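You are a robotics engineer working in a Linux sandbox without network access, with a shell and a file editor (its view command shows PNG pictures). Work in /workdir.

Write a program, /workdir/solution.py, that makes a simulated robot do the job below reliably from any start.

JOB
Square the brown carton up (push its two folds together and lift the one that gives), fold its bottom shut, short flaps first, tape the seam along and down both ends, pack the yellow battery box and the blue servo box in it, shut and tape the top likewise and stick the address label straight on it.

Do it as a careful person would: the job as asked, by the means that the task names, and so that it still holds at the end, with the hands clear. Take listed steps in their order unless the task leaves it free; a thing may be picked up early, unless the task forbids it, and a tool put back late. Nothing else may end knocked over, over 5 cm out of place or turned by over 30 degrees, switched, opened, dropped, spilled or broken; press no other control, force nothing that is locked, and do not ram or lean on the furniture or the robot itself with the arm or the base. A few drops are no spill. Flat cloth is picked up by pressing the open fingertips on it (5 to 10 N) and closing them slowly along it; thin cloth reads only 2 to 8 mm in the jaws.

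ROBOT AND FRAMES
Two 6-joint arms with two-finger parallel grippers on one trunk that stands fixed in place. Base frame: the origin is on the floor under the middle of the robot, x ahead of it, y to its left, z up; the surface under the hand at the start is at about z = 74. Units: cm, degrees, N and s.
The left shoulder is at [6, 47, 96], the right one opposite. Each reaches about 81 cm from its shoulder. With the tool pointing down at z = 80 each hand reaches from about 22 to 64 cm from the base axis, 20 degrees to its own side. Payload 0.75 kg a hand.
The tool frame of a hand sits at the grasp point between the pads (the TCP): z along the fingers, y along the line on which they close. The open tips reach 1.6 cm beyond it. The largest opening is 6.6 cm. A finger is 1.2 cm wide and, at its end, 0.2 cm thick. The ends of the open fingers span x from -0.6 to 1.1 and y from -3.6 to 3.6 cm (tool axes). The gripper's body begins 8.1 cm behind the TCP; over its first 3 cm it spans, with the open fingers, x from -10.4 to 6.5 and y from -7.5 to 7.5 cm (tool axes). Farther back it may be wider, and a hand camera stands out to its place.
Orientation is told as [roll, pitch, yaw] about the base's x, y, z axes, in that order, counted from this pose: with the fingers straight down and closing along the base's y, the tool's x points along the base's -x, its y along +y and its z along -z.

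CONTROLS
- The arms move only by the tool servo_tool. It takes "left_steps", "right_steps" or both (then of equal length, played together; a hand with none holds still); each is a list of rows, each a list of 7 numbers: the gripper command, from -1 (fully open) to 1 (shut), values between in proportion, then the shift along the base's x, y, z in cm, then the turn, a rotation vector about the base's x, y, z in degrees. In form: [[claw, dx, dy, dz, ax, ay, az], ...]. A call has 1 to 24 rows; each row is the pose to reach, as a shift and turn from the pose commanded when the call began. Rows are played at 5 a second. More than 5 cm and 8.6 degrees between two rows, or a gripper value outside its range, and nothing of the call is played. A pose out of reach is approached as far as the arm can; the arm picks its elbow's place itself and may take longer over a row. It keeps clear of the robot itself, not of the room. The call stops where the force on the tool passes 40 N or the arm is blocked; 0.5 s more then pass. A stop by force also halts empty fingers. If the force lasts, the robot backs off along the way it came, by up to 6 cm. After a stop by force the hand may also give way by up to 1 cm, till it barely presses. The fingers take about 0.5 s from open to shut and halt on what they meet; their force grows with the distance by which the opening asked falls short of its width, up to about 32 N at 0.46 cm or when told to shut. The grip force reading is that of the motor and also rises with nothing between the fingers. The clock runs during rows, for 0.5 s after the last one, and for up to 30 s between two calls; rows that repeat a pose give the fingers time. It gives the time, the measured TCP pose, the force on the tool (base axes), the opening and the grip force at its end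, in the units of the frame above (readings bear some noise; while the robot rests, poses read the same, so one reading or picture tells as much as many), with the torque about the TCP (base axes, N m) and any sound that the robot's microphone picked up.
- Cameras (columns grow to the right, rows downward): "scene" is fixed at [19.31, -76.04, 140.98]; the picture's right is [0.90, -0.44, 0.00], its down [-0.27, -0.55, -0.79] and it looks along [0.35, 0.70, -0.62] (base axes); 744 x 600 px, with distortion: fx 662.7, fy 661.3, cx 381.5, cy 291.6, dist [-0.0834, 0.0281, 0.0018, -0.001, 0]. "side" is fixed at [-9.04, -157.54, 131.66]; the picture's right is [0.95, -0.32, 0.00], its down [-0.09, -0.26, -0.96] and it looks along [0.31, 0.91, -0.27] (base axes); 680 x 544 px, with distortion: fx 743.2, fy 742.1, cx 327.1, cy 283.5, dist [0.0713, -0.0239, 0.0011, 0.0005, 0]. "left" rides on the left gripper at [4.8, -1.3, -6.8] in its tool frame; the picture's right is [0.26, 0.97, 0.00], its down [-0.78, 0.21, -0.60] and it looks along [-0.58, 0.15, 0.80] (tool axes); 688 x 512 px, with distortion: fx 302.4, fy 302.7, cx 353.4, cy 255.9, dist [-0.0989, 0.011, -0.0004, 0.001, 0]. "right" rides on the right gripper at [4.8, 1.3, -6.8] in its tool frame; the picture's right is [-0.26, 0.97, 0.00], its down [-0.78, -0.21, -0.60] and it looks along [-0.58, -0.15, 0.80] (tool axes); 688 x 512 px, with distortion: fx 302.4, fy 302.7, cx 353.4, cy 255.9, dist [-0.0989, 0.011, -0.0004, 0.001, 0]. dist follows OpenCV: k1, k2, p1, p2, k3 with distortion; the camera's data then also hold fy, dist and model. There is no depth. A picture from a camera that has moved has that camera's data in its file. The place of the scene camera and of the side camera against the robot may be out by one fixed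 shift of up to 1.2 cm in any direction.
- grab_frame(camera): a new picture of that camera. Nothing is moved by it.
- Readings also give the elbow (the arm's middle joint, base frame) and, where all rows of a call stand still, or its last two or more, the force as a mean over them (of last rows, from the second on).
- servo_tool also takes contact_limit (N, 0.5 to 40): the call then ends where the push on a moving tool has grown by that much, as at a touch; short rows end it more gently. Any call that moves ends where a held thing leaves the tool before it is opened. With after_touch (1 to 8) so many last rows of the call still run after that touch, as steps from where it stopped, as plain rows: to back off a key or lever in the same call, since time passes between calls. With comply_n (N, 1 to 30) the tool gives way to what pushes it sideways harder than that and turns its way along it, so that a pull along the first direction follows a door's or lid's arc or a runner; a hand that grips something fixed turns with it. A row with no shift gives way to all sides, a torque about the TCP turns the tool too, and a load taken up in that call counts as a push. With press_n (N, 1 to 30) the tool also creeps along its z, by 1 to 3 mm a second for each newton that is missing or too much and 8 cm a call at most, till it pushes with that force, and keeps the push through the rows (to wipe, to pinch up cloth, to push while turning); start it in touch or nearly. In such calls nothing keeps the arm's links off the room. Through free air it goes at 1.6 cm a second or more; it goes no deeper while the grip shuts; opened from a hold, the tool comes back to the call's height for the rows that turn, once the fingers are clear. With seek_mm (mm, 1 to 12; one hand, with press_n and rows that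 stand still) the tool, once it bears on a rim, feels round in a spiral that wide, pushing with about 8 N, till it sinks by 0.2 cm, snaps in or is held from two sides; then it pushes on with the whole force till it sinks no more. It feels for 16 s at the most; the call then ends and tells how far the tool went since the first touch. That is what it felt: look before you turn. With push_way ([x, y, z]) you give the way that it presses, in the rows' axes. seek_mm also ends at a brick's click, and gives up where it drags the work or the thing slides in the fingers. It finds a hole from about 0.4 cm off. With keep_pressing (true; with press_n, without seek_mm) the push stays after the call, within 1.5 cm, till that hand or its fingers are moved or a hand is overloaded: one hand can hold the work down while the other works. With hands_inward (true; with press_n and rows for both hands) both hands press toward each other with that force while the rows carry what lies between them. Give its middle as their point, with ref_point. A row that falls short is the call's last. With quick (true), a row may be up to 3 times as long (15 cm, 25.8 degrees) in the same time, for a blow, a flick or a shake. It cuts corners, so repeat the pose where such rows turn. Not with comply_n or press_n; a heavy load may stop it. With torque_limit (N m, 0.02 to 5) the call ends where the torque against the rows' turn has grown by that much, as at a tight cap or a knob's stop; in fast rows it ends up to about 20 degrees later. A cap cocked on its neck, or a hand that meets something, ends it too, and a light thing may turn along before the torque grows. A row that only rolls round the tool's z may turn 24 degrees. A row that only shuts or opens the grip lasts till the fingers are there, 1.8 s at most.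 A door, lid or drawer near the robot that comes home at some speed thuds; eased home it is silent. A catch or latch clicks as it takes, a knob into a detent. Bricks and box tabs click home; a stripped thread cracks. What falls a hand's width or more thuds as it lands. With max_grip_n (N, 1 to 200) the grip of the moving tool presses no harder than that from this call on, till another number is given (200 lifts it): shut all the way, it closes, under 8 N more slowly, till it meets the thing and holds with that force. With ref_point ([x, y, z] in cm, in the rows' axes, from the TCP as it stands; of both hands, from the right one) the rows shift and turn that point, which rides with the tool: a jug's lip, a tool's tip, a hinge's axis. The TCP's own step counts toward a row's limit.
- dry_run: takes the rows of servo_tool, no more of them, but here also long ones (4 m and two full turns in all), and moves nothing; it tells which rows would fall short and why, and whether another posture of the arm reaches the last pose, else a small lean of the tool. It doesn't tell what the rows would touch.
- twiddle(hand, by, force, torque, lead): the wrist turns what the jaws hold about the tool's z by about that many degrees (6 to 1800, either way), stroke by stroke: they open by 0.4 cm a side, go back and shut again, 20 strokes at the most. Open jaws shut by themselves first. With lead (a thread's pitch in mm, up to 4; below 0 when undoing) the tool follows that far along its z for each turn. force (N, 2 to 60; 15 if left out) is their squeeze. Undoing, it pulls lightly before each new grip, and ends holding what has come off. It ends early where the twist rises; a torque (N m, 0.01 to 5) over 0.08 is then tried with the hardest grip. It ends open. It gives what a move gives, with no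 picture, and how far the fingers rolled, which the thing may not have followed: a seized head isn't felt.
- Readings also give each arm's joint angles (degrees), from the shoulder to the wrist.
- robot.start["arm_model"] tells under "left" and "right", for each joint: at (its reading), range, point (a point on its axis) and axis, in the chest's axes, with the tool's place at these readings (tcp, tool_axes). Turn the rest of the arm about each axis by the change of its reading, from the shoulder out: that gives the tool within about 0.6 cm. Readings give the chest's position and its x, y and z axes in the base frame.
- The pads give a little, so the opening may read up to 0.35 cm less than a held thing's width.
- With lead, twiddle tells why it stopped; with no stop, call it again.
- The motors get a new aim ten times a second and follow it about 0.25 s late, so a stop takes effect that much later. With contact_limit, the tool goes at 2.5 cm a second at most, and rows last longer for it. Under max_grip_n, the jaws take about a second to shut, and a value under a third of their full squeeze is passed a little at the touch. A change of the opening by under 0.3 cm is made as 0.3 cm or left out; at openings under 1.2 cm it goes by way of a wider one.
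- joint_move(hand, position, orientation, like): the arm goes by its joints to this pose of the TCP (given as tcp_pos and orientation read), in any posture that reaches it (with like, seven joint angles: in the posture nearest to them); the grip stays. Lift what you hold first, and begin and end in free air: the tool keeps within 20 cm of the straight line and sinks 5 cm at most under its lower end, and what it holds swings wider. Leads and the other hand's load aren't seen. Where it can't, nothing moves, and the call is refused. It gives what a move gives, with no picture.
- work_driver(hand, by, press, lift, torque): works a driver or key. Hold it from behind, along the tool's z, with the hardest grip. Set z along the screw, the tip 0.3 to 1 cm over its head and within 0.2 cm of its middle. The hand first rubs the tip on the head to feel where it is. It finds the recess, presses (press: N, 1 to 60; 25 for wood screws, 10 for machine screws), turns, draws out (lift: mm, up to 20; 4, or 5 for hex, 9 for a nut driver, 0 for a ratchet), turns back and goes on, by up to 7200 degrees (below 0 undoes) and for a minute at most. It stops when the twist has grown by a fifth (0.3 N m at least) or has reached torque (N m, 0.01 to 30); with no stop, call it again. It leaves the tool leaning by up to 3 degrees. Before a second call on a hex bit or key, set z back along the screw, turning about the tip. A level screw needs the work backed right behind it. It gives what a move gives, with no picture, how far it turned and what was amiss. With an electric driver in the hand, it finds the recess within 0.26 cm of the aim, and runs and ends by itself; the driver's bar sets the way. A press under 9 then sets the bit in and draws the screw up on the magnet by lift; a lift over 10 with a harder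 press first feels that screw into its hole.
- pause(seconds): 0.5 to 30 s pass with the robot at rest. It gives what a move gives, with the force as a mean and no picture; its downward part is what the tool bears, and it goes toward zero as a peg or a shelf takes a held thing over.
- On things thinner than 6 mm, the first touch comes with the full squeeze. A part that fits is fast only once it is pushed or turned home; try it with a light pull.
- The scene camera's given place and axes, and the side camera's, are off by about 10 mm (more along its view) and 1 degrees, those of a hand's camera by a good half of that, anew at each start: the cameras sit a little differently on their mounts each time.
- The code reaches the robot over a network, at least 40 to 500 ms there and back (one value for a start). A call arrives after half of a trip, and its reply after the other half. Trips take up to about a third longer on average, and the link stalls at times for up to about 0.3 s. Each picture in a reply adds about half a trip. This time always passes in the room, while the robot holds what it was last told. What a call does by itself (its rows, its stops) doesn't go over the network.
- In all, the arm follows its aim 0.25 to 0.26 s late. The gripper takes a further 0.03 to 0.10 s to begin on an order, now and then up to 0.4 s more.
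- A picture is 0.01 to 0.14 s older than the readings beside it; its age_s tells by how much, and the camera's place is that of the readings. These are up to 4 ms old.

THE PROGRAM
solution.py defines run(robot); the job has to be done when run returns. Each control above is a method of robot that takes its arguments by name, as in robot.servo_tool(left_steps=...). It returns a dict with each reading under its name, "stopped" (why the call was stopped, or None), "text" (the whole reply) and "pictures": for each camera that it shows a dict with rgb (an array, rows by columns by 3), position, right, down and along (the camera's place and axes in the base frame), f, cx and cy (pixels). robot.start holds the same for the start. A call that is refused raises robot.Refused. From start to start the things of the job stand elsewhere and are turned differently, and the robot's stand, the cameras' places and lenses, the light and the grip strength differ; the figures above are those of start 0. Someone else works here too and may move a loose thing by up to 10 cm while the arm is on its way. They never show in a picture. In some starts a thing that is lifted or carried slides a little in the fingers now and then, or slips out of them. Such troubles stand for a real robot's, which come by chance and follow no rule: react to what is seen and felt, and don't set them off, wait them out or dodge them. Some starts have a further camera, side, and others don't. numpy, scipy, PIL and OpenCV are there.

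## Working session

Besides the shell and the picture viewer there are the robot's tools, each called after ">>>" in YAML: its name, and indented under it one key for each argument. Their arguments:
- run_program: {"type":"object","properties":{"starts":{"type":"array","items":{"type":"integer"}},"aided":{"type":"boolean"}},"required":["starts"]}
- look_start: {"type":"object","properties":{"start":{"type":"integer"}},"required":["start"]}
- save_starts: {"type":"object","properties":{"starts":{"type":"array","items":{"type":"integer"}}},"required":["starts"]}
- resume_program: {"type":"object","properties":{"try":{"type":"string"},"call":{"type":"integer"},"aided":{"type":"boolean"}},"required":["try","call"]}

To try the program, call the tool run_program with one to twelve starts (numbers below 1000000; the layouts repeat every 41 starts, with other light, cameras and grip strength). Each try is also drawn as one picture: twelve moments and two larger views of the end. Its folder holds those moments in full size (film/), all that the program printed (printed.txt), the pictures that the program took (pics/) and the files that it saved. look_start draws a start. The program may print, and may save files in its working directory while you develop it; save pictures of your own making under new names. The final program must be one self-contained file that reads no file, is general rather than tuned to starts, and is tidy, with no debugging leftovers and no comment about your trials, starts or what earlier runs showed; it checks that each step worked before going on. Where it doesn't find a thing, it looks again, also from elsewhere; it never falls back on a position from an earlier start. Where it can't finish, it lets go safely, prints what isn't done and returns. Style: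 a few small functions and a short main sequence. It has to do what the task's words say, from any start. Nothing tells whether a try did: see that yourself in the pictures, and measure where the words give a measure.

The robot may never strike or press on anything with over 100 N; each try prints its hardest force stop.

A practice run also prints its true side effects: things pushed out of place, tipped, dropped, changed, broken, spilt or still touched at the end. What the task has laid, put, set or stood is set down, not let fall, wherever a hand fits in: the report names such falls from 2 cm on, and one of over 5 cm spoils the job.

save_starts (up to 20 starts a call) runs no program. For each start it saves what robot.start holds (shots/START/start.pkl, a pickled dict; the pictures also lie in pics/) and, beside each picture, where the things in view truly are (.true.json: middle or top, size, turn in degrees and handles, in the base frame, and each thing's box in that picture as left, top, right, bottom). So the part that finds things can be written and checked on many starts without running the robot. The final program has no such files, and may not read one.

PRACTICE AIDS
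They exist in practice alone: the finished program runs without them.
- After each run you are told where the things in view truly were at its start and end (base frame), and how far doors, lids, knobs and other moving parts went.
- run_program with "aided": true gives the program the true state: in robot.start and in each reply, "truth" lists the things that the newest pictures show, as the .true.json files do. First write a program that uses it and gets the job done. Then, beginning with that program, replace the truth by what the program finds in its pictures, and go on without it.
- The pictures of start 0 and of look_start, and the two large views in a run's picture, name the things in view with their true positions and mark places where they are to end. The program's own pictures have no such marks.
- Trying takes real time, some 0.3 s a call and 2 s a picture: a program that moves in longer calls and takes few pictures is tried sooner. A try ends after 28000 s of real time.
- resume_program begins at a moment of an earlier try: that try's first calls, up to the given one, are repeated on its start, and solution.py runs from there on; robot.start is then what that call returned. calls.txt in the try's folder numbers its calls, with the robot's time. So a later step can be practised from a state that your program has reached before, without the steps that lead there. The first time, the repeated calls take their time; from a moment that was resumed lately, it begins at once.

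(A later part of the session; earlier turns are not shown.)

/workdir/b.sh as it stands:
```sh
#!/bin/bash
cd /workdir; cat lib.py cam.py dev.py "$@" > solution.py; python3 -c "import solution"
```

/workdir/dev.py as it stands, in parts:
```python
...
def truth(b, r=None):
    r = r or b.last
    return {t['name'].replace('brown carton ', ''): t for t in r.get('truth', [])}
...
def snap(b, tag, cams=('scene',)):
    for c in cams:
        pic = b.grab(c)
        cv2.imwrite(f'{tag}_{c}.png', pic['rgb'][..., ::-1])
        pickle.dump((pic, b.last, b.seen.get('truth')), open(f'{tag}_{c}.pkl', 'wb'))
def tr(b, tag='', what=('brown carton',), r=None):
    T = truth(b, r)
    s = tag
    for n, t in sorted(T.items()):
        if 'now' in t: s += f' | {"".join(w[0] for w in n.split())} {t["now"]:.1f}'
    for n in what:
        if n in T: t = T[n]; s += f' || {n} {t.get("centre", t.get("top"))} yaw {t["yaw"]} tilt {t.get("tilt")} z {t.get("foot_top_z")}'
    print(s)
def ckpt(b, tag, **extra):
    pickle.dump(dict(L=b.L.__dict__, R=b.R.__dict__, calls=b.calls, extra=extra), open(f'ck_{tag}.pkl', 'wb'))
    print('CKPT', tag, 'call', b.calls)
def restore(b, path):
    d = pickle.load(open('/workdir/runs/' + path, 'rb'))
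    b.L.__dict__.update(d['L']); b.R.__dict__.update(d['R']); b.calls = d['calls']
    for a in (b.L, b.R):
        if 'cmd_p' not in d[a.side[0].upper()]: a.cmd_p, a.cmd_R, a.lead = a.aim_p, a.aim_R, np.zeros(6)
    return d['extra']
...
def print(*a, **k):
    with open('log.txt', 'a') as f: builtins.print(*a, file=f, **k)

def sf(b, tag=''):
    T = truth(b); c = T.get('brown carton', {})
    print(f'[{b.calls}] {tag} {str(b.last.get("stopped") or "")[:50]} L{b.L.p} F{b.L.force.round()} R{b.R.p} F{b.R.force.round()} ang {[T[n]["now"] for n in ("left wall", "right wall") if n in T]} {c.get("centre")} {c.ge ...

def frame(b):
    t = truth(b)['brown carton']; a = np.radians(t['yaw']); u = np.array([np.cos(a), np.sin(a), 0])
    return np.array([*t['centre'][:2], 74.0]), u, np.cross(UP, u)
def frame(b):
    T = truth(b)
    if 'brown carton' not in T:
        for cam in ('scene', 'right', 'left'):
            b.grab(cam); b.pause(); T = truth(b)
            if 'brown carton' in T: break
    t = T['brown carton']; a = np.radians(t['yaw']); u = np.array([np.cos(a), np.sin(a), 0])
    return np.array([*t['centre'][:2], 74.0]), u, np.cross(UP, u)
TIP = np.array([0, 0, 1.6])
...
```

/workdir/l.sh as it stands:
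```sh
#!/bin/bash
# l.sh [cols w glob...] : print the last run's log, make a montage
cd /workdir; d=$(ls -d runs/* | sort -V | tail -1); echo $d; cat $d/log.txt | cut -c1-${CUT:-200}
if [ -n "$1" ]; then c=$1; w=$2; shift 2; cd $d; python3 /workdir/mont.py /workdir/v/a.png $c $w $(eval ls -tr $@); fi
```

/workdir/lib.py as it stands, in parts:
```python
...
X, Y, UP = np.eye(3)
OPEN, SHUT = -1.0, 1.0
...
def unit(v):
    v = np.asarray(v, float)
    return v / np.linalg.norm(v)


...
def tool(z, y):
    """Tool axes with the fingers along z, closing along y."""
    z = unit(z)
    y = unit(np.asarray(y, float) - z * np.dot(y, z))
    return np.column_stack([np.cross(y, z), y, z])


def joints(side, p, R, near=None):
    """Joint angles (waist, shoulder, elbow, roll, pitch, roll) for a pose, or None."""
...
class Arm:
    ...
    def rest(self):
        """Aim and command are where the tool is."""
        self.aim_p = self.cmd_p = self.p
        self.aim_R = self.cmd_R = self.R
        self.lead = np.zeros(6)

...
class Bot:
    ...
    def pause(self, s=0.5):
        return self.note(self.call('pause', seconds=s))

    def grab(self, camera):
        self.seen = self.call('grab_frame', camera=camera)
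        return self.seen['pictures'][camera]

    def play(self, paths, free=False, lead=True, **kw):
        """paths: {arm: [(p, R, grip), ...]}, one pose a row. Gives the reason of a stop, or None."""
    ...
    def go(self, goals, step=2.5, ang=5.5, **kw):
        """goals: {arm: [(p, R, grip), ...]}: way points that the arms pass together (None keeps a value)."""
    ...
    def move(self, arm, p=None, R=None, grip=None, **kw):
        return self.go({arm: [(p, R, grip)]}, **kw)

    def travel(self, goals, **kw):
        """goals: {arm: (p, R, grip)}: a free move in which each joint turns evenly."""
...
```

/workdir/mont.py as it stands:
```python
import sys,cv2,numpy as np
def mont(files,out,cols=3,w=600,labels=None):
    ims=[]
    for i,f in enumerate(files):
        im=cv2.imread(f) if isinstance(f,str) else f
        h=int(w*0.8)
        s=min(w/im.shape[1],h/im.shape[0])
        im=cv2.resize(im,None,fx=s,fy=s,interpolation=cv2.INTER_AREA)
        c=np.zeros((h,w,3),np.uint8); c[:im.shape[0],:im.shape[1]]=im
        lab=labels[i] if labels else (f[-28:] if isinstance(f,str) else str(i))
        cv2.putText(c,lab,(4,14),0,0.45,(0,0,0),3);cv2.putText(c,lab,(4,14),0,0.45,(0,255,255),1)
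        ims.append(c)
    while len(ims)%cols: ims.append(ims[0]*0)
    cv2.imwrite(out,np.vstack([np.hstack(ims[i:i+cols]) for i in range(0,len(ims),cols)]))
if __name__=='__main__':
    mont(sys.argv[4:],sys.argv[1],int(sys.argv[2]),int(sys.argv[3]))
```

>>> resume_program:
  try: "029_start13"
  call: 27
  aided: true

```text
start 13: the program ran to its end; ended at 116 s after 30 calls; force stops 0; side effects: parcel back bottom is still touched; picture: runs/034_start13/film.png
truly, at the start (base frame, cm): brown carton middle [37.1, 2.3, 74.2], turned -90.0 degrees; yellow battery box middle [39.3, 23.6, 75.7], turned -106.0 degrees; brown carton inside top [33.2, 2.3, 81.3], turned -90.0 degrees; blue servo box middle [30.3, 22.1, 75.4], turned 24.0 degrees; address label middle [51.9, 19.0, 81.5], turned -102.0 degrees; brown carton back bottom flap middle [29.0, -11.7, 75.1], turned to 0.0 degrees (shut 90.0, open 0.0); brown carton back wall middle [37.1, -11.7, 75.1], turned to 178.0 degrees (shut 90.0, open 0.0); brown carton right bottom flap middle [29.4, -14.7, 74.4], turned to -0.0 degrees (shut 90.0, open 0.0); brown carton front bottom flap middle [29.0, 2.3, 74.2], turned to 0.0 degrees (shut 90.0, open 0.0); brown carton left bottom flap middle [29.4, 5.3, 74.8], turned to 0.0 degrees (shut 90.0, open 0.0); brown carton right wall middle [37.2, -14.8, 74.4], turned to 2.0 degrees (shut 90.0, open 0.0); brown carton left wall middle [37.1, 5.3, 74.8], turned to 2.0 degrees (shut 90.0, open 0.0); brown carton back top flap middle [45.3, -11.7, 75.1], turned to 0.0 degrees (shut 90.0, open 0.0); brown carton right top flap middle [44.9, -14.7, 74.4], turned to -0.0 degrees (shut 90.0, open 0.0); brown carton front top flap middle [45.3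, 2.3, 74.2], turned to 0.0 degrees (shut 90.0, open 0.0); brown carton left top flap middle [44.9, 5.3, 74.8], turned to 0.0 degrees (shut 90.0, open 0.0)
truly, at the end (base frame, cm): brown carton middle [40.2, -10.2, 74.5], turned -87.0 degrees; yellow battery box middle [39.3, 23.6, 75.7], turned -106.0 degrees; brown carton inside top [36.2, -10.7, 81.7], turned -87.0 degrees; blue servo box middle [30.3, 22.1, 75.4], turned 24.0 degrees; address label middle [51.9, 19.0, 81.5], turned -102.0 degrees; brown carton back bottom flap middle [32.9, -24.7, 74.9], turned to 0.4 degrees (shut 90.0, open 0.0); brown carton right bottom flap middle [33.5, -27.6, 74.2], turned to 0.1 degrees (shut 90.0, open 0.0); brown carton back wall middle [41.0, -24.2, 74.9], turned to 178.0 degrees (shut 90.0, open 0.0); brown carton right wall middle [41.2, -27.2, 74.2], turned to 2.0 degrees (shut 90.0, open 0.0); brown carton left wall middle [40.0, -7.2, 75.3], turned to 2.0 degrees (shut 90.0, open 0.0); brown carton left bottom flap middle [32.3, -7.7, 75.2], turned to 0.3 degrees (shut 90.0, open 0.0); brown carton front bottom flap middle [32.1, -10.7, 74.5], turned to 0.1 degrees (shut 90.0, open 0.0); brown carton left top flap middle [47.7, -6.7, 75.3], turned to 0.0 degrees (shut 90.0, open 0.0); brown carton right top flap middle [49.0, -26.7, 74.2], turned to -0.0 degrees (shut 90.0, open 0.0); brown carton back top flap middle [49.2, -23.7, 74.9], turned to 0.0 degrees (shut 90.0, open 0.0); brown carton front top flap middle [48.3, -9.7, 74.5], turned to 0.0 degrees (shut 90.0, open 0.0)
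truly, parts that move: brown carton back bottom flap turns from 90 (shut) to 0 (open) degrees: 0 at the start, 0 to 0.6 on the way, 0.4 at the end; brown carton back wall turns from 90 (shut) to 0 (open) degrees: 178 at the start, 178 to 178 on the way, 178 at the end; brown carton right bottom flap turns from 90 (shut) to 0 (open) degrees: -0 at the start, -0.1 to 0.1 on the way, 0.1 at the end; brown carton front bottom flap turns from 90 (shut) to 0 (open) degrees: 0 at the start, 0 to 0.1 on the way, 0.1 at the end; brown carton left bottom flap turns from 90 (shut) to 0 (open) degrees: 0 at the start, 0 to 0.4 on the way, 0.3 at the end; brown carton right wall turns from 90 (shut) to 0 (open) degrees: 2 at the start, 2 to 2 on the way, 2 at the end; brown carton left wall turns from 90 (shut) to 0 (open) degrees: 2 at the start, 2 to 2 on the way, 2 at the end; brown carton back top flap turns from 90 (shut) to 0 (open) degrees: 0 at the start, 0 to 0 on the way, 0 at the end
```

```bash
cd /workdir; ./l.sh 2 600 '[ab]_*.png'
```

```text
runs/034_start13
[ 14.74 -13.33   0.74]
-13 0.15 [ 13.77 -12.88   1.17] [-1.8 -4.1  2.9]
 | bbf 0.0 | btf 0.0 | bw 178.0 | fbf 0.0 | ftf 0.0 | lbf 0.4 | ltf 0.0 | lw 2.0 | rbf -0.0 | rtf -0.0 | rw 2.0 || brown carton [45.9, -2.2, 74.2] yaw -89.0 tilt 0 z [74.0, 74.4]
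-11.1 0.15 [ 13.89 -10.96   1.14] [-2.7 -4.6  3.6]
 | bbf 0.0 | btf 0.0 | bw 178.0 | fbf 0.0 | ftf 0.0 | lbf 0.4 | ltf 0.0 | lw 2.0 | rbf -0.0 | rtf -0.0 | rw 2.0 || brown carton [45.9, -2.2, 74.2] yaw -89.0 tilt 0 z [74.0, 74.4]
-10.9 1.5 [ 13.91 -10.68   2.41] [ 2.   5.6 -6.8]
 | bbf 0.0 | btf 0.0 | bw 178.0 | fbf 0.0 | ftf 0.0 | lbf 0.4 | ltf 0.0 | lw 2.0 | rbf -0.0 | rtf -0.0 | rw 2.0 || brown carton [46.0, -2.2, 74.2] yaw -89.0 tilt 0 z [74.0, 74.4]
-10 3 [13.79 -9.78  3.96] [-0.8 -0.9 -4.5]
 | bbf 0.0 | btf 0.0 | bw 178.0 | fbf 0.0 | ftf 0.0 | lbf 0.4 | ltf 0.0 | lw 2.0 | rbf -0.0 | rtf -0.0 | rw 2.0 || brown carton [46.0, -2.2, 74.2] yaw -89.0 tilt 0 z [74.0, 74.4]
-9 4.2 [13.64 -8.84  5.09] [-0.6 -0.5 -4.3]
 | bbf 0.0 | btf 0.0 | bw 178.0 | fbf 0.0 | ftf 0.0 | lbf 0.4 | ltf 0.0 | lw 2.0 | rbf -0.0 | rtf -0.0 | rw 2.0 || brown carton [46.0, -2.2, 74.2] yaw -89.0 tilt 0 z [74.0, 74.4]
-9.5 1.2 [13.56 -9.41  2.31] [-1.6 -3.5  4.7]
 | bbf 0.0 | btf 0.0 | bw 178.0 | fbf 0.0 | ftf 0.0 | lbf 0.4 | ltf 0.0 | lw 2.0 | rbf -0.0 | rtf -0.0 | rw 2.0 || brown carton [46.0, -2.2, 74.2] yaw -89.0 tilt 0 z [74.0, 74.4]
[38] pin  L[46.26 -6.45 78.17] F[-4.  2. 12.] R[ 35.73 -15.9   76.08] F[-6. -8. 13.] ang [2.0, 2.0] [46.3, -2.0, 74.2] -89.0 tilt 0
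[13.51 -9.21  0.92]
[41]   L[43.61 -2.17 82.84] F[ 10. -11.  -2.] R[ 35.8  -15.64  75.94] F[-8. -8. 19.] ang [2.0, 2.0] [45.9, -1.5, 74.5] -87.0 tilt 2
[42] slid  L[43.58 -2.07 82.89] F[ 9. -9. -2.] R[ 32.38 -22.73  75.89] F[ 6. 11. 15.] ang [2.0, 2.0] [42.0, -7.9, 74.5] -85.0 tilt 2
[13.93 -9.75  0.76]
2.0947863112280487
[47] under  L[38.51 -0.72 80.17] F[-5.  7.  4.] R[ 32.29 -22.88  75.88] F[ 4.  7. 18.] ang [2.0, 2.0] [41.9, -8.0, 74.5] -85.0 tilt 2
[-8.7  -2.83  2.62]
CKPT a call 47
[48] 10  L[38.52 -1.58 82.71] F[-1.  2. -5.] R[ 32.29 -22.9   75.88] F[ 4.  8. 17.] ang [2.0, 2.0] [41.9, -8.0, 74.5] -85.0 tilt 2
[-7.88 -2.9   5.18]
[49] 20  L[38.63 -2.45 85.83] F[-2.  2. -4.] R[ 32.28 -22.91  75.88] F[ 4.  8. 18.] ang [2.0, 2.0] [41.8, -8.0, 74.5] -85.0 tilt 2
[-7.   -2.86  8.3 ]
[50] 30  L[38.84 -3.78 88.71] F[-1.  1. -5.] R[ 32.28 -22.92  75.88] F[ 4.  8. 18.] ang [2.0, 2.0] [41.8, -8.0, 74.5] -85.0 tilt 2
[-5.66 -2.77 11.18]
[51] 40  L[39.08 -5.81 91.73] F[-7.  9.  1.] R[ 32.27 -22.93  75.88] F[ 3.  8. 18.] ang [2.0, 2.0] [41.8, -8.0, 74.5] -85.0 tilt 2
[-3.59 -2.7  14.19]
[52] 50  L[39.25 -8.09 93.89] F[-8. 10. -0.] R[ 32.27 -22.93  75.88] F[ 3.  8. 16.] ang [2.0, 2.0] [41.8, -8.0, 74.5] -85.0 tilt 2
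[-1.31 -2.73 16.35]
[55] rel  L[38.22  3.3  81.81] F[ 6. -7. -4.] R[ 32.28 -22.94  75.88] F[ 2.  6. 18.] ang [2.0, 2.0] [41.8, -8.0, 74.5] -85.0 tilt 2
STOP 56 out of reach ["right hand out of reach, approached as far as the arm can: row 2 (row 2: the arm would meet the robot's body; short by 0.5 cm and 0.0 degrees)"]
[56] out  L[38.15  3.39 81.8 ] F[ 5. -6. -6.] R[ 30.31 -24.68  76.01] F[5. 5. 0.] ang [2.0, 2.0] [40.3, -10.1, 74.5] -86.0 tilt 2
[57] out  L[38.12  3.43 81.86] F[ 4. -5. -4.] R[ 30.18 -24.76  76.01] F[ 4.  4. -0.] ang [2.0, 2.0] [40.2, -10.2, 74.5] -87.0 tilt 2
 | bbf 0.4 | btf 0.0 | bw 178.0 | fbf 0.1 | ftf 0.0 | lbf 0.3 | ltf 0.0 | lw 2.0 | rbf 0.1 | rtf -0.0 | rw 2.0 || brown carton [40.2, -10.2, 74.5] yaw -87.0 tilt 2 z [74.0, 75.1]
CKPT b call 57
```

```bash
cd /workdir; cat >> lib.py <<'EOF'

    def press(self, arm, force, way=-UP, rows=12, keep=False):
        """The tool creeps along the way until it pushes with that force."""
        return self.play({arm: [(arm.aim_p, arm.aim_R, arm.grip)] * rows}, press_n=force,
                         push_way=[float(v) for v in unit(way)], keep_pressing=keep)
EOF
cat > e.py <<'EOF'
def run(robot):
    b = Bot(robot); L, R = b.L, b.R
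    x = restore(b, '029_start13/ck_a.pkl'); c, u = x['c'], x['u']; h = np.cross(UP, u)
    def P(a, d, z): return c + a * u + d * h + z * UP
    def tp(a, T=TIP): t = a.p + a.R @ T - c; return np.array([t @ u, t @ h, t[2]])
    e = np.radians(47); RR = tool(h * np.cos(e) - UP * np.sin(e), -UP)
    b.move(R, R.p + 3 * UP, free=True)
    b.move(R, P(14, -13.5, 2) - RR @ TIP, RR, SHUT, free=True); b.press(R, 3); z0 = tp(R)[2]; print(tp(R))
    b.move(R, P(14, -13.5, z0 + 1) - RR @ TIP, RR, free=True)
    b.grab('right')
    for d, z in ((-13, .15), (-11.1, .15), (-10.9, 1.5), (-10, 3), (-9, 4.2), (-9.5, 1.2)):
        b.move(R, P(14, d, z0 + z) - RR @ TIP, RR, step=0.4); print(d, z, tp(R), R.force, truth(b)['back bottom flap']['now'])
    if truth(b)['back bottom flap']['now'] > -3: return
    b.press(R, 12, keep=True); sf(b, 'pin'); print(tp(R))
    snap(b, 'a', ['right', 'side'])
    b.move(L, L.p + 8 * UP - 3 * X + 3 * Y, free=True); sf(b)
    p = R.p; d = np.array([-1, -8, 0])
    b.play({R: [(p, RR, SHUT)] * 2 + [(p + k / 12 * d, RR, SHUT) for k in range(1, 13)] + [(p + d, RR, SHUT)] * 3}, press_n=13, push_way=[0, 0, -1], keep_pressing=True)
    c, u, h = frame(b); sf(b, 'slid'); print(tp(R))
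    e = np.radians(45); tipL = np.array([0, 3.4, 1.6]); RL = tool(u * np.cos(e) - UP * np.sin(e), -UP)
    b.travel({L: (P(-12.5, -3, 7) - RL @ tipL, RL, OPEN)})
    b.move(L, P(-12.5, -3, 3) - RL @ tipL, RL, free=True); b.press(L, 3); zl = tp(L, tipL)[2]; print(zl)
    b.move(L, P(-12.5, -3, zl + 1) - RL @ tipL, RL, free=True)
    b.move(L, P(-12.5, -3, zl + 0.1) - RL @ tipL, RL, step=0.4)
    b.move(L, P(-9, -3, zl + 0.1) - RL @ tipL, RL, step=0.4); sf(b, 'under'); print(tp(L, tipL))
    ckpt(b, 'a', c=c, u=u, zl=zl)
    for al in (10, 20, 30, 40, 50):
        t = np.radians(al)
        b.move(L, P(10 - 18.5 * np.cos(t), -3, zl + 18.5 * np.sin(t)) - RL @ tipL, RL, step=0.6); sf(b, al); print(tp(L, tipL))
    snap(b, 'b', ['left', 'side'])
    b.go({L: [(P(10 - 19 * np.cos(t), -3, zl + 19 * np.sin(t)) - RL @ tipL, RL) for t in np.radians([35, 20, 5])] + [(P(-13, -3, zl + 2) - RL @ tipL, RL)]}, step=1); sf(b, 'rel')
    b.go({R: [(R.p + 0.8 * UP, None), (R.p - 3 * h + 2 * UP, None)]}, free=True); sf(b, 'out'); b.pause(5); sf(b, 'out'); tr(b)
    ckpt(b, 'b', c=c, u=u, zl=zl)
EOF
./b.sh e.py
```

```text
(no output)
```

>>> resume_program:
  try: "029_start13"
  call: 27
  aided: true

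```text
start 13: the program ran to its end; ended at 123 s after 32 calls; force stops 0; side effects: none; picture: runs/035_start13/film.png
truly, at the start (base frame, cm): brown carton middle [37.1, 2.3, 74.2], turned -90.0 degrees; yellow battery box middle [39.3, 23.6, 75.7], turned -106.0 degrees; brown carton inside top [33.2, 2.3, 81.3], turned -90.0 degrees; blue servo box middle [30.3, 22.1, 75.4], turned 24.0 degrees; address label middle [51.9, 19.0, 81.5], turned -102.0 degrees; brown carton back bottom flap middle [29.0, -11.7, 75.1], turned to 0.0 degrees (shut 90.0, open 0.0); brown carton back wall middle [37.1, -11.7, 75.1], turned to 178.0 degrees (shut 90.0, open 0.0); brown carton right bottom flap middle [29.4, -14.7, 74.4], turned to -0.0 degrees (shut 90.0, open 0.0); brown carton front bottom flap middle [29.0, 2.3, 74.2], turned to 0.0 degrees (shut 90.0, open 0.0); brown carton left bottom flap middle [29.4, 5.3, 74.8], turned to 0.0 degrees (shut 90.0, open 0.0); brown carton right wall middle [37.2, -14.8, 74.4], turned to 2.0 degrees (shut 90.0, open 0.0); brown carton left wall middle [37.1, 5.3, 74.8], turned to 2.0 degrees (shut 90.0, open 0.0); brown carton back top flap middle [45.3, -11.7, 75.1], turned to 0.0 degrees (shut 90.0, open 0.0); brown carton right top flap middle [44.9, -14.7, 74.4], turned to -0.0 degrees (shut 90.0, open 0.0); brown carton front top flap middle [45.3, 2.3, 74.2], turned to 0.0 degrees (shut 90.0, open 0.0); brown carton left top flap middle [44.9, 5.3, 74.8], turned to 0.0 degrees (shut 90.0, open 0.0)
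truly, at the end (base frame, cm): brown carton middle [45.0, -0.7, 74.2], turned -74.0 degrees; yellow battery box middle [39.3, 23.7, 75.7], turned -106.0 degrees; brown carton inside top [41.2, -1.8, 81.3], turned -74.0 degrees; blue servo box middle [30.3, 22.1, 75.4], turned 24.0 degrees; address label middle [51.9, 19.0, 81.5], turned -102.0 degrees; brown carton right bottom flap middle [42.2, -19.2, 74.4], turned to -0.0 degrees (shut 90.0, open 0.0); brown carton left wall middle [44.1, 2.2, 74.8], turned to 2.0 degrees (shut 90.0, open 0.0); brown carton left bottom flap middle [36.7, 0.1, 74.8], turned to 0.3 degrees (shut 90.0, open 0.0); brown carton back bottom flap middle [41.0, -16.4, 75.4], turned to -5.0 degrees (shut 90.0, open 0.0); brown carton front bottom flap middle [37.2, -2.9, 74.2], turned to 0.0 degrees (shut 90.0, open 0.0); brown carton left top flap middle [51.6, 4.3, 74.8], turned to 0.0 degrees (shut 90.0, open 0.0); brown carton front top flap middle [52.8, 1.6, 74.2], turned to 0.0 degrees (shut 90.0, open 0.0); label feeder middle [54.4, 18.5, 77.7], turned -102.0 degrees; brown carton right wall middle [49.7, -17.0, 74.4], turned to 2.0 degrees (shut 90.0, open 0.0); brown carton back wall middle [48.8, -14.1, 75.1], turned to 178.0 degrees (shut 90.0, open 0.0); red tape gun middle [43.0, -47.7, 76.9], turned -1.0 degrees
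truly, parts that move: brown carton back bottom flap turns from 90 (shut) to 0 (open) degrees: 0 at the start, -22.9 to 0.5 on the way, -5 at the end; brown carton back wall turns from 90 (shut) to 0 (open) degrees: 178 at the start, 178 to 178 on the way, 178 at the end; brown carton right bottom flap turns from 90 (shut) to 0 (open) degrees: -0 at the start, -0.1 to -0 on the way, -0 at the end; brown carton front bottom flap turns from 90 (shut) to 0 (open) degrees: 0 at the start, 0 to 0 on the way, 0 at the end; brown carton left bottom flap turns from 90 (shut) to 0 (open) degrees: 0 at the start, 0 to 0.4 on the way, 0.3 at the end; brown carton right wall turns from 90 (shut) to 0 (open) degrees: 2 at the start, 2 to 2 on the way, 2 at the end; brown carton left wall turns from 90 (shut) to 0 (open) degrees: 2 at the start, 2 to 2 on the way, 2 at the end; brown carton back top flap turns from 90 (shut) to 0 (open) degrees: 0 at the start, 0 to 0 on the way, 0 at the end
```

```bash
cd /workdir; ./l.sh 2 600 '[ab]_*.png'
```

```text
runs/035_start13
[ 14.71 -13.8   -0.02]
-13 0.15 [ 14.04 -13.1    0.03] [-2.5 -5.3  4.3] 0.0
-11.1 0.15 [ 14.09 -11.39   0.  ] [-7.  -6.   5.6] 0.5
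-10.9 1.5 [ 14.17 -11.17   0.98] [ 0.5  6.7 -8.4] -7.1
-10 3 [ 14.32 -10.4    2.08] [ -3.2  -0.4 -10.4] -14.3
-9 4.2 [14.26 -9.42  3.19] [-4.7 -3.4 -8.9] -22.9
-9.5 1.2 [13.98 -9.72  1.05] [-3.9 -5.3  3.9] -5.9
[39] pin  L[47.25 -5.91 78.22] F[-3.  5. 12.] R[ 35.3  -16.28  74.99] F[-9. -9. 14.] ang [2.0, 2.0] [46.8, -1.2, 74.2] -83.0 tilt 0
[13.9  -9.65 -0.18]
[42]   L[44.63 -1.77 82.6 ] F[  9. -10.  -3.] R[ 35.29 -16.27  74.99] F[-11. -10.  15.] ang [2.0, 2.0] [45.3, 0.4, 74.2] -78.0 tilt 0
[43] slid  L[44.58 -1.6  82.61] F[ 6. -7. -3.] R[ 34.63 -19.96  74.9 ] F[-1. 25. 18.] ang [2.0, 2.0] [45.3, 0.4, 74.2] -78.0 tilt 0
[ 17.74 -13.52  -0.21]
1.15446609406726
[49] under  L[40.66  7.44 78.59] F[-5.  6.  3.] R[ 34.69 -20.4   74.89] F[-1. 20. 19.] ang [2.0, 2.0] [45.0, -0.6, 74.2] -74.0 tilt 0
[-9.14 -3.06  1.06]
CKPT a call 49
[50] 10  L[40.79  6.67 81.4 ] F[-1.  1. -5.] R[ 34.69 -20.43  74.89] F[-2. 21. 20.] ang [2.0, 2.0] [45.0, -0.7, 74.2] -74.0 tilt 0
[-8.36 -3.09  3.87]
[51] 20  L[40.94  5.8  84.37] F[ 0.  1. -5.] R[ 34.7  -20.45  74.89] F[-3. 19. 19.] ang [2.0, 2.0] [45.0, -0.7, 74.2] -74.0 tilt 0
[-7.48 -3.13  6.84]
[52] 30  L[41.33  4.43 87.33] F[-1.  1. -6.] R[ 34.7  -20.48  74.88] F[-3. 20. 19.] ang [2.0, 2.0] [45.0, -0.7, 74.2] -74.0 tilt 0
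[-6.06 -3.04  9.8 ]
[53] 40  L[41.79  2.45 89.95] F[-1.  1. -5.] R[ 34.7  -20.49  74.88] F[-2. 19. 18.] ang [2.0, 2.0] [45.0, -0.7, 74.2] -74.0 tilt 0
[-4.03 -2.99 12.42]
[54] 50  L[42.26  0.17 92.4 ] F[-7.  6.  0.] R[ 34.71 -20.51  74.88] F[-3. 19. 20.] ang [2.0, 2.0] [45.0, -0.7, 74.2] -74.0 tilt 0
[-1.7  -3.02 14.87]
[57] rel  L[39.81 11.44 80.35] F[ 6. -5. -5.] R[ 34.7  -20.55  74.89] F[-3. 18. 19.] ang [2.0, 2.0] [45.0, -0.7, 74.2] -74.0 tilt 0
[58] out  L[39.78 11.48 80.37] F[ 5. -4. -5.] R[ 31.78 -25.03  74.98] F[ 7.  6. -2.] ang [2.0, 2.0] [45.0, -0.7, 74.2] -74.0 tilt 0
[59] out  L[39.7  11.51 80.44] F[ 4. -4. -4.] R[ 31.54 -25.25  74.99] F[ 5.  4. -2.] ang [2.0, 2.0] [45.0, -0.7, 74.2] -74.0 tilt 0
 | bbf -5.0 | bw 178.0 | fbf 0.0 | ftf 0.0 | lbf 0.3 | ltf 0.0 | lw 2.0 | rbf -0.0 | rw 2.0 || brown carton [45.0, -0.7, 74.2] yaw -74.0 tilt 0 z [74.0, 74.3]
CKPT b call 59
```

```bash
cd /workdir
cat > e.py <<'EOF'
def run(robot):
    b = Bot(robot); L, R = b.L, b.R
    x = restore(b, '031_start13/ck_a.pkl'); b.grab('right'); b.pause(); c, u, h = frame(b)
    def P(a, d, z): return c + a * u + d * h + z * UP
    def tp(a, T=TIP): t = a.p + a.R @ T - c; return np.array([t @ u, t @ h, t[2]])
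    e = np.radians(47); RR = tool(h * np.cos(e) - UP * np.sin(e), -UP)
    b.move(R, R.p - 5.5 * h + UP + 4 * u, free=True)
    b.move(R, P(15, -14, 2) - RR @ TIP, RR, SHUT, free=True)
    b.move(R, P(15, -9, 1.0) - RR @ TIP, RR, step=0.6, free=True)
    b.press(R, 14, keep=True); sf(b, 'pin'); print(tp(R)); tr(b)
    b.move(L, L.p + 8 * UP - 3 * X + 3 * Y, free=True); sf(b); c, u, h = frame(b)
    e = np.radians(45); tipL = np.array([0, 3.4, 1.6]); RL = tool(u * np.cos(e) - UP * np.sin(e), -UP)
    b.travel({L: (P(-12, -3, 9) - RL @ tipL, RL, OPEN)})
    b.move(L, P(-12, -3, 3) - RL @ tipL, RL, free=True); b.press(L, 3); zl = tp(L, tipL)[2]; print(zl)
    b.move(L, P(-12, -3, zl + 1) - RL @ tipL, RL, free=True)
    b.move(L, P(-12, -3, zl + 0.1) - RL @ tipL, RL, step=0.4)
    b.move(L, P(-9, -3, zl + 0.1) - RL @ tipL, RL, step=0.4); sf(b, 'under'); print(tp(L, tipL))
    ckpt(b, 'a', c=c, u=u, zl=zl)
    def at(al, r=18.7): t = np.radians(al); return P(10 - r * np.cos(t), -3, zl + r * np.sin(t)) - RL @ tipL, RL
    for top in (20, 30, 40):
        b.go({L: [at(al) for al in range(5, top + 1, 5)]}, step=0.8); sf(b, top); print(tp(L, tipL))
        b.go({L: [at(al) for al in range(top - 5, -1, -5)]}, step=1.5); sf(b, 'rel')
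    b.move(L, P(-13, -3, zl + 2) - RL @ tipL, RL); sf(b)
    b.go({R: [(R.p + 0.8 * UP, None), (R.p - 4 * h + 2 * UP, None)]}, free=True); sf(b, 'out'); b.pause(5); sf(b, 'out'); tr(b)
    ckpt(b, 'b', c=c, u=u, zl=zl)
EOF
./b.sh e.py
```

```text
(no output)
```

>>> resume_program:
  try: "031_start13"
  call: 56
  aided: true

```text
start 13: the program ran to its end; ended at 172 s after 22 calls; force stops 0; side effects: parcel right bottom is still touched; parcel does not stay where it was left; picture: runs/036_start13/film.png
truly, at the start (base frame, cm): brown carton middle [37.1, 2.3, 74.2], turned -90.0 degrees; yellow battery box middle [39.3, 23.6, 75.7], turned -106.0 degrees; brown carton inside top [33.2, 2.3, 81.3], turned -90.0 degrees; blue servo box middle [30.3, 22.1, 75.4], turned 24.0 degrees; address label middle [51.9, 19.0, 81.5], turned -102.0 degrees; brown carton back bottom flap middle [29.0, -11.7, 75.1], turned to 0.0 degrees (shut 90.0, open 0.0); brown carton back wall middle [37.1, -11.7, 75.1], turned to 178.0 degrees (shut 90.0, open 0.0); brown carton right bottom flap middle [29.4, -14.7, 74.4], turned to -0.0 degrees (shut 90.0, open 0.0); brown carton front bottom flap middle [29.0, 2.3, 74.2], turned to 0.0 degrees (shut 90.0, open 0.0); brown carton left bottom flap middle [29.4, 5.3, 74.8], turned to 0.0 degrees (shut 90.0, open 0.0); brown carton right wall middle [37.2, -14.8, 74.4], turned to 2.0 degrees (shut 90.0, open 0.0); brown carton left wall middle [37.1, 5.3, 74.8], turned to 2.0 degrees (shut 90.0, open 0.0); brown carton back top flap middle [45.3, -11.7, 75.1], turned to 0.0 degrees (shut 90.0, open 0.0); brown carton right top flap middle [44.9, -14.7, 74.4], turned to -0.0 degrees (shut 90.0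, open 0.0); brown carton front top flap middle [45.3, 2.3, 74.2], turned to 0.0 degrees (shut 90.0, open 0.0); brown carton left top flap middle [44.9, 5.3, 74.8], turned to 0.0 degrees (shut 90.0, open 0.0)
truly, at the end (base frame, cm): brown carton middle [44.3, -1.9, 75.3], turned -79.0 degrees; yellow battery box middle [39.3, 23.6, 75.7], turned -106.0 degrees; brown carton inside top [40.6, -3.5, 82.4], turned -79.0 degrees; blue servo box middle [30.3, 22.1, 75.4], turned 24.0 degrees; address label middle [51.9, 19.0, 81.5], turned -102.0 degrees; brown carton right bottom flap middle [40.0, -20.1, 74.4], turned to -0.0 degrees (shut 90.0, open 0.0); brown carton back bottom flap middle [39.7, -17.4, 78.2], turned to -34.5 degrees (shut 90.0, open 0.0); brown carton back wall middle [47.1, -15.7, 76.1], turned to 171.6 degrees (shut 90.0, open 0.0); brown carton right wall middle [47.6, -18.6, 74.4], turned to 8.4 degrees (shut 90.0, open 0.0); brown carton left wall middle [43.7, 0.9, 77.1], turned to 8.4 degrees (shut 90.0, open 0.0); brown carton left bottom flap middle [36.1, -0.6, 77.0], turned to 0.3 degrees (shut 90.0, open 0.0); brown carton front bottom flap middle [36.3, -3.5, 75.3], turned to 0.1 degrees (shut 90.0, open 0.0); brown carton left top flap middle [51.3, 2.5, 77.1], turned to 0.0 degrees (shut 90.0, open 0.0); brown carton front top flap middle [52.3, -0.3, 75.4], turned to 0.7 degrees (shut 90.0, open 0.0); brown carton right top flap middle [55.2, -17.0, 74.5], turned to 1.3 degrees (shut 90.0, open 0.0); brown carton back top flap middle [55.0, -14.1, 76.2], turned to -1.2 degrees (shut 90.0, open 0.0)
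truly, parts that move: brown carton back bottom flap turns from 90 (shut) to 0 (open) degrees: 0 at the start, -43.3 to 0 on the way, -34.5 at the end; brown carton back wall turns from 90 (shut) to 0 (open) degrees: 178 at the start, 147.1 to 178 on the way, 171.6 at the end; brown carton right bottom flap turns from 90 (shut) to 0 (open) degrees: -0 at the start, -7.1 to 0.4 on the way, -0 at the end; brown carton front bottom flap turns from 90 (shut) to 0 (open) degrees: 0 at the start, 0 to 0.1 on the way, 0.1 at the end; brown carton left bottom flap turns from 90 (shut) to 0 (open) degrees: 0 at the start, 0 to 0.3 on the way, 0.3 at the end; brown carton right wall turns from 90 (shut) to 0 (open) degrees: 2 at the start, 2 to 32.9 on the way, 8.4 at the end; brown carton left wall turns from 90 (shut) to 0 (open) degrees: 2 at the start, 2 to 32.9 on the way, 8.4 at the end; brown carton back top flap turns from 90 (shut) to 0 (open) degrees: 0 at the start, -1.8 to 0 on the way, -1.2 at the end
```

```bash
cd /workdir; ./l.sh
```

```text
runs/036_start13
[62] pin  L[47.36 -5.76 78.23] F[ 3.  1. 13.] R[ 40.33 -17.27  75.38] F[-11.  -9.  17.] ang [2.0, 2.0] [46.5, -0.7, 74.2] -77.0 tilt 0
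[14.91 -8.48  0.23]
 | bbf -42.9 | btf 0.0 | bw 178.0 | fbf 0.1 | ftf 0.1 | lbf 0.3 | ltf 0.0 | lw 2.0 | rbf -0.0 | rtf -0.0 | rw 2.0 || brown carton [46.5, -0.7, 74.2] yaw -77.0 tilt 0 z [74.0, 74.4]
[63]   L[44.76 -1.55 82.9 ] F[ 10. -11.  -3.] R[ 40.47 -17.11  75.22] F[-9. -8. 20.] ang [2.0, 2.0] [46.2, -0.4, 74.5] -75.0 tilt 2
0.6614422093679622
[69] under  L[41.54  6.76 78.26] F[-11.  19.  12.] R[ 40.77 -17.11  75.22] F[-6. -7. 16.] ang [2.6, 2.6] [46.6, -0.4, 74.6] -76.0 tilt 3
[-9.42 -2.68  0.73]
CKPT a call 69
[70] 20  L[41.71  4.98 83.67] F[-1.  4. -4.] R[ 40.78 -17.1   75.22] F[-6. -6. 17.] ang [19.7, 19.7] [46.8, -1.0, 77.5] -76.0 tilt 20
[-7.69 -2.97  6.15]
[71] rel  L[41.35  6.16 78.22] F[-7.  6.  8.] R[ 40.8  -17.1   75.21] F[-7. -6. 17.] ang [9.0, 9.0] [46.7, -0.5, 75.7] -76.0 tilt 9
[72] 30  L[41.96  3.82 86.21] F[ -2.   4. -10.] R[ 40.82 -17.06  75.27] F[-5. -7. 17.] ang [27.2, 27.2] [47.1, -1.4, 78.9] -76.0 tilt 28
[-6.54 -3.05  8.71]
[73] rel  L[41.33  6.12 78.24] F[-6.  6.  7.] R[ 40.89 -17.05  75.2 ] F[-5. -5. 16.] ang [11.1, 11.1] [47.0, -0.6, 76.1] -76.0 tilt 11
[74] 40  L[43.63  2.81 88.76] F[-1. 10. -7.] R[ 41.09 -17.05  75.62] F[-8. -7. 15.] ang [32.9, 32.9] [48.6, -2.0, 80.3] -80.0 tilt 34
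[-5.14 -1.66 11.26]
[75] rel  L[41.35  6.15 78.25] F[-8.  8. 10.] R[ 41.   -17.08  75.2 ] F[-3. -4. 15.] ang [11.1, 11.1] [48.1, -0.6, 76.1] -78.0 tilt 11
[76]   L[40.26 10.09 79.95] F[ 6. -5. -5.] R[ 41.   -17.07  75.2 ] F[-5. -6. 20.] ang [11.0, 11.0] [48.1, -0.6, 76.1] -78.0 tilt 11
[77] out  L[40.15 10.23 79.98] F[ 5. -5. -5.] R[ 37.04 -18.49  75.47] F[ 4.  4. -5.] ang [9.2, 9.2] [44.3, -1.9, 75.6] -79.0 tilt 8
[78] out  L[40.1  10.28 80.04] F[ 5. -4. -5.] R[ 36.9  -18.58  75.52] F[ 3.  3. -5.] ang [8.4, 8.4] [44.3, -1.9, 75.3] -79.0 tilt 7
 | bbf -34.5 | btf -1.2 | bw 171.6 | fbf 0.1 | ftf 0.7 | lbf 0.3 | ltf 0.0 | lw 8.4 | rbf -0.0 | rtf 1.3 | rw 8.4 || brown carton [44.3, -1.9, 75.3] yaw -79.0 tilt 7 z [74.0, 76.6]
CKPT b call 78
```

```bash
cd /workdir; cat > e.py <<'EOF'
def run(robot):
    b = Bot(robot); L, R = b.L, b.R
    x = restore(b, '036_start13/ck_b.pkl'); c, u, h = frame(b)
    def P(a, d, z): return c + a * u + d * h + z * UP
    def tp(a, T=TIP): t = a.p + a.R @ T - c; return np.array([t @ u, t @ h, t[2]])
    def pose(tip, Rm): return tip - 1.6 * Rm[:, 2], Rm
    b.go({R: [(R.aim_p + 1.2 * UP, None), (R.aim_p - 4.5 * h + 2.5 * UP, None)]}, free=True); sf(b, 'out'); print(tp(R))
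    b.go({R: [(R.aim_p + 12 * UP - h, None)], L: [(L.aim_p + 10 * UP, None)]}, free=True); b.pause(3); c, u, h = frame(b); sf(b, 'out')
    RL = tool(-UP + 0.8 * u, h); RR = tool(-UP - 0.2 * u, -h)
    print(joints('left', *pose(P(-12, 0, 1), RL)), joints('right', *pose(P(26, 0, 1), RR)))
    b.travel({L: (*pose(P(-11.5, -3, 9), RL), OPEN), R: (*pose(P(26, -3, 14), RR), OPEN)})
    b.go({L: [pose(P(-11.5, -1, 3), RL)], R: [pose(P(26, -1, 2), RR)]}, free=True)
    for a in (L, R): b.press(a, 3)
    zl, zr = tp(L)[2], tp(R)[2]; print(tp(L), tp(R))
    b.go({L: [pose(P(-11.5, -1, zl + 1), RL)], R: [pose(P(26, -1, zr + 1), RR)]}, free=True)
    b.go({L: [pose(P(-11.5, -1, zl + .1), RL)], R: [pose(P(26, -1, zr + .2), RR)]}, step=0.5)
    snap(b, 'a', ['left', 'right']); c, u, h = frame(b); sf(b)
    ckpt(b, 'a', c=c, u=u, zl=zl, zr=zr)
    def at(th, s, pre): t = np.radians(th); return {L: [pose(P(-10.2 + s, -1, zl + .1), RL)], R: [pose(P(10.4 + s - pre + 14 * np.cos(t), -1, zr - 0.6 + 14 * np.sin(t)), RR)]}
    for th, s, pre in ((4, 0, 0), (4, 0, 1.2), (8, 0, 2), (15, 0, 2.2), (25, 1, 2.2), (40, 2, 2.2), (55, 4, 2.2), (70, 5, 2.2), (85, 6, 2.2)):
        b.go(at(th, s, pre), step=0.6); sf(b, th)
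    snap(b, 'b', ['side', 'scene'])
    ckpt(b, 'b', c=c, u=u, zl=zl, zr=zr)
EOF
./b.sh e.py
```

```text
(no output)
```

>>> resume_program:
  try: "036_start13"
  call: 78
  aided: true

```text
start 13: the program ran to its end; ended at 212 s after 22 calls; force stops 0; side effects: parcel right is still touched; parcel left is still touched; parcel right bottom is still touched; picture: runs/037_start13/film.png
truly, at the start (base frame, cm): brown carton middle [37.1, 2.3, 74.2], turned -90.0 degrees; yellow battery box middle [39.3, 23.6, 75.7], turned -106.0 degrees; brown carton inside top [33.2, 2.3, 81.3], turned -90.0 degrees; blue servo box middle [30.3, 22.1, 75.4], turned 24.0 degrees; address label middle [51.9, 19.0, 81.5], turned -102.0 degrees; brown carton back bottom flap middle [29.0, -11.7, 75.1], turned to 0.0 degrees (shut 90.0, open 0.0); brown carton back wall middle [37.1, -11.7, 75.1], turned to 178.0 degrees (shut 90.0, open 0.0); brown carton right bottom flap middle [29.4, -14.7, 74.4], turned to -0.0 degrees (shut 90.0, open 0.0); brown carton front bottom flap middle [29.0, 2.3, 74.2], turned to 0.0 degrees (shut 90.0, open 0.0); brown carton left bottom flap middle [29.4, 5.3, 74.8], turned to 0.0 degrees (shut 90.0, open 0.0); brown carton right wall middle [37.2, -14.8, 74.4], turned to 2.0 degrees (shut 90.0, open 0.0); brown carton left wall middle [37.1, 5.3, 74.8], turned to 2.0 degrees (shut 90.0, open 0.0); brown carton back top flap middle [45.3, -11.7, 75.1], turned to 0.0 degrees (shut 90.0, open 0.0); brown carton right top flap middle [44.9, -14.7, 74.4], turned to -0.0 degrees (shut 90.0, open 0.0); brown carton front top flap middle [45.3, 2.3, 74.2], turned to 0.0 degrees (shut 90.0, open 0.0); brown carton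 left top flap middle [44.9, 5.3, 74.8], turned to 0.0 degrees (shut 90.0, open 0.0)
truly, at the end (base frame, cm): brown carton middle [46.2, -8.5, 74.6], turned -79.0 degrees; yellow battery box middle [39.3, 23.6, 75.7], turned -106.0 degrees; brown carton inside top [42.3, -8.9, 81.8], turned -79.0 degrees; blue servo box middle [30.3, 22.1, 75.4], turned 24.0 degrees; address label middle [51.9, 19.0, 81.5], turned -102.0 degrees; brown carton left wall middle [44.2, 2.5, 81.3], turned to 95.2 degrees (shut 90.0, open 0.0); brown carton right wall middle [47.9, -17.5, 82.2], turned to 95.2 degrees (shut 90.0, open 0.0); brown carton left bottom flap middle [36.6, 1.0, 81.3], turned to 0.3 degrees (shut 90.0, open 0.0); brown carton right bottom flap middle [40.3, -19.0, 82.2], turned to -0.0 degrees (shut 90.0, open 0.0); brown carton right top flap middle [55.5, -16.0, 82.1], turned to 1.2 degrees (shut 90.0, open 0.0); brown carton back wall middle [45.9, -6.6, 88.8], turned to 84.8 degrees (shut 90.0, open 0.0); brown carton left top flap middle [51.8, 3.9, 81.3], turned to 0.0 degrees (shut 90.0, open 0.0); brown carton front bottom flap middle [38.2, -10.0, 74.6], turned to 0.1 degrees (shut 90.0, open 0.0); brown carton back bottom flap middle [38.4, -7.9, 90.7], turned to -32.2 degrees (shut 90.0, open 0.0); brown carton back top flap middle [53.9, -5.1, 88.9], turned to -1.2 degrees (shut 90.0, open 0.0); brown carton front top flap middle [54.2, -6.9, 74.6], turned to 0.7 degrees (shut 90.0, open 0.0)
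truly, parts that move: brown carton back bottom flap turns from 90 (shut) to 0 (open) degrees: 0 at the start, -43.3 to 0 on the way, -32.2 at the end; brown carton back wall turns from 90 (shut) to 0 (open) degrees: 178 at the start, 84.8 to 178 on the way, 84.8 at the end; brown carton right bottom flap turns from 90 (shut) to 0 (open) degrees: -0 at the start, -7.1 to 0.4 on the way, -0 at the end; brown carton front bottom flap turns from 90 (shut) to 0 (open) degrees: 0 at the start, 0 to 0.1 on the way, 0.1 at the end; brown carton left bottom flap turns from 90 (shut) to 0 (open) degrees: 0 at the start, 0 to 0.3 on the way, 0.3 at the end; brown carton right wall turns from 90 (shut) to 0 (open) degrees: 2 at the start, 2 to 95.2 on the way, 95.2 at the end; brown carton left wall turns from 90 (shut) to 0 (open) degrees: 2 at the start, 2 to 95.2 on the way, 95.2 at the end; brown carton back top flap turns from 90 (shut) to 0 (open) degrees: 0 at the start, -1.8 to 0 on the way, -1.2 at the end
```

```bash
cd /workdir; ./l.sh 2 600 '[ab]_*.png'
```

```text
runs/037_start13
[79] out  L[40.12 10.29 80.08] F[ 4. -4. -5.] R[ 32.75 -18.86  79.64] F[ 3.  5. -6.] ang [9.0, 9.0] [44.3, -1.9, 74.2] -78.0 tilt 0
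[ 14.44 -13.46   4.49]
[81] out  L[40.77  9.93 90.3 ] F[ 1. -1. -5.] R[ 31.86 -18.69  92.11] F[ 1. -0. -5.] ang [9.0, 9.0] [44.3, -1.9, 74.2] -78.0 tilt 0
[  35.99   37.75  106.07   78.32   25.27 -112.25] [ 19.2   40.2   88.83  14.61  50.46 -92.09]
[-11.48  -0.72   1.32] [25.99 -0.56  0.33]
[89]   L[40.73 10.08 76.88] F[-6.  4.  4.] R[ 48.67 -27.86  75.96] F[5. 0. 8.] ang [9.0, 9.0] [44.3, -1.9, 74.2] -78.0 tilt 0
CKPT a call 89
[90] 4  L[41.24  8.75 76.95] F[-5.  5.  3.] R[ 48.26 -26.19  76.06] F[-9. -4.  2.] ang [9.0, 9.0] [44.3, -1.8, 74.2] -78.0 tilt 0
[91] 4  L[41.35  8.77 76.95] F[-6.  8.  6.] R[ 48.4  -26.07  76.07] F[ -8. -11.   3.] ang [8.9, 8.9] [44.4, -1.8, 74.2] -78.0 tilt 0
[92] 8  L[41.53  8.89 76.93] F[-6. 11.  7.] R[ 48.41 -25.82  76.74] F[ -0. -12.  -4.] ang [11.6, 11.5] [44.5, -1.6, 74.2] -78.0 tilt 0
[93] 15  L[41.58  8.95 76.95] F[-7. 12.  9.] R[ 48.42 -25.33  78.46] F[  0. -12.  -3.] ang [18.9, 18.9] [44.6, -1.6, 74.2] -78.0 tilt 0
[94] 25  L[42.02  8.31 77.07] F[-7. 13.  9.] R[ 48.45 -24.88  80.78] F[-0. -6. -4.] ang [29.1, 29.1] [45.0, -2.1, 74.2] -79.0 tilt 0
[95] 40  L[42.27  7.32 77.23] F[-8. 13. 10.] R[ 48.21 -23.76  83.96] F[ 0. -6. -3.] ang [45.3, 45.3] [45.3, -3.3, 74.2] -79.0 tilt 0
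[96] 55  L[42.84  5.26 77.4 ] F[-8. 14. 12.] R[ 48.11 -22.77  86.55] F[-0. -5. -2.] ang [63.1, 63.1] [45.9, -5.7, 74.2] -79.0 tilt 0
[97] 70  L[42.51  4.25 76.72] F[-5. 11.  6.] R[ 47.41 -20.17  88.39] F[-2. -3. -4.] ang [80.1, 80.1] [46.0, -7.1, 74.4] -79.0 tilt 1
[98] 85  L[42.55  3.12 76.75] F[-6. 10.  6.] R[ 46.77 -17.67  88.96] F[-8. -8. -1.] ang [95.0, 95.0] [46.2, -8.4, 74.6] -79.0 tilt 2
CKPT b call 100
```

```bash
cd /workdir
cat > e.py <<'EOF'
def run(robot):
    b = Bot(robot); L, R = b.L, b.R
    x = restore(b, '037_start13/ck_b.pkl'); c, u, zl, zr = x['c'], x['u'], x['zl'], x['zr']; h = np.cross(UP, u); b.grab('scene')
    def P(a, d, z): return c + a * u + d * h + z * UP
    def pose(tip, Rm): return tip - 1.6 * Rm[:, 2], Rm
    RL = tool(-UP + 0.8 * u, h); RR = tool(-UP - 0.2 * u, -h)
    def at(th, s, pre): t = np.radians(th); return pose(P(10.4 + s - pre + 14 * np.cos(t), -1, zr - 0.9 + 14 * np.sin(t)), RR)
    b.go({R: [at(th, 6, 0) for th in (80, 70, 60, 50, 40, 30)]}, step=1); sf(b, 'rel'); b.pause(5); sf(b, 'rel')
    b.go({R: [at(th, 6, 2) for th in (40, 50, 60, 70, 80, 90, 100, 105)]}, step=1); sf(b, 'sq'); b.pause(20); sf(b, 'held')
    b.go({R: [at(th, 6, 0) for th in (90, 80, 70, 60, 50, 40, 30)]}, step=1); sf(b, 'rel'); b.pause(5); sf(b, 'rel')
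    snap(b, 'b', ['side', 'scene'])
    ckpt(b, 'b', c=c, u=u, zl=zl, zr=zr)
EOF
./b.sh e.py
```

```text
(no output)
```

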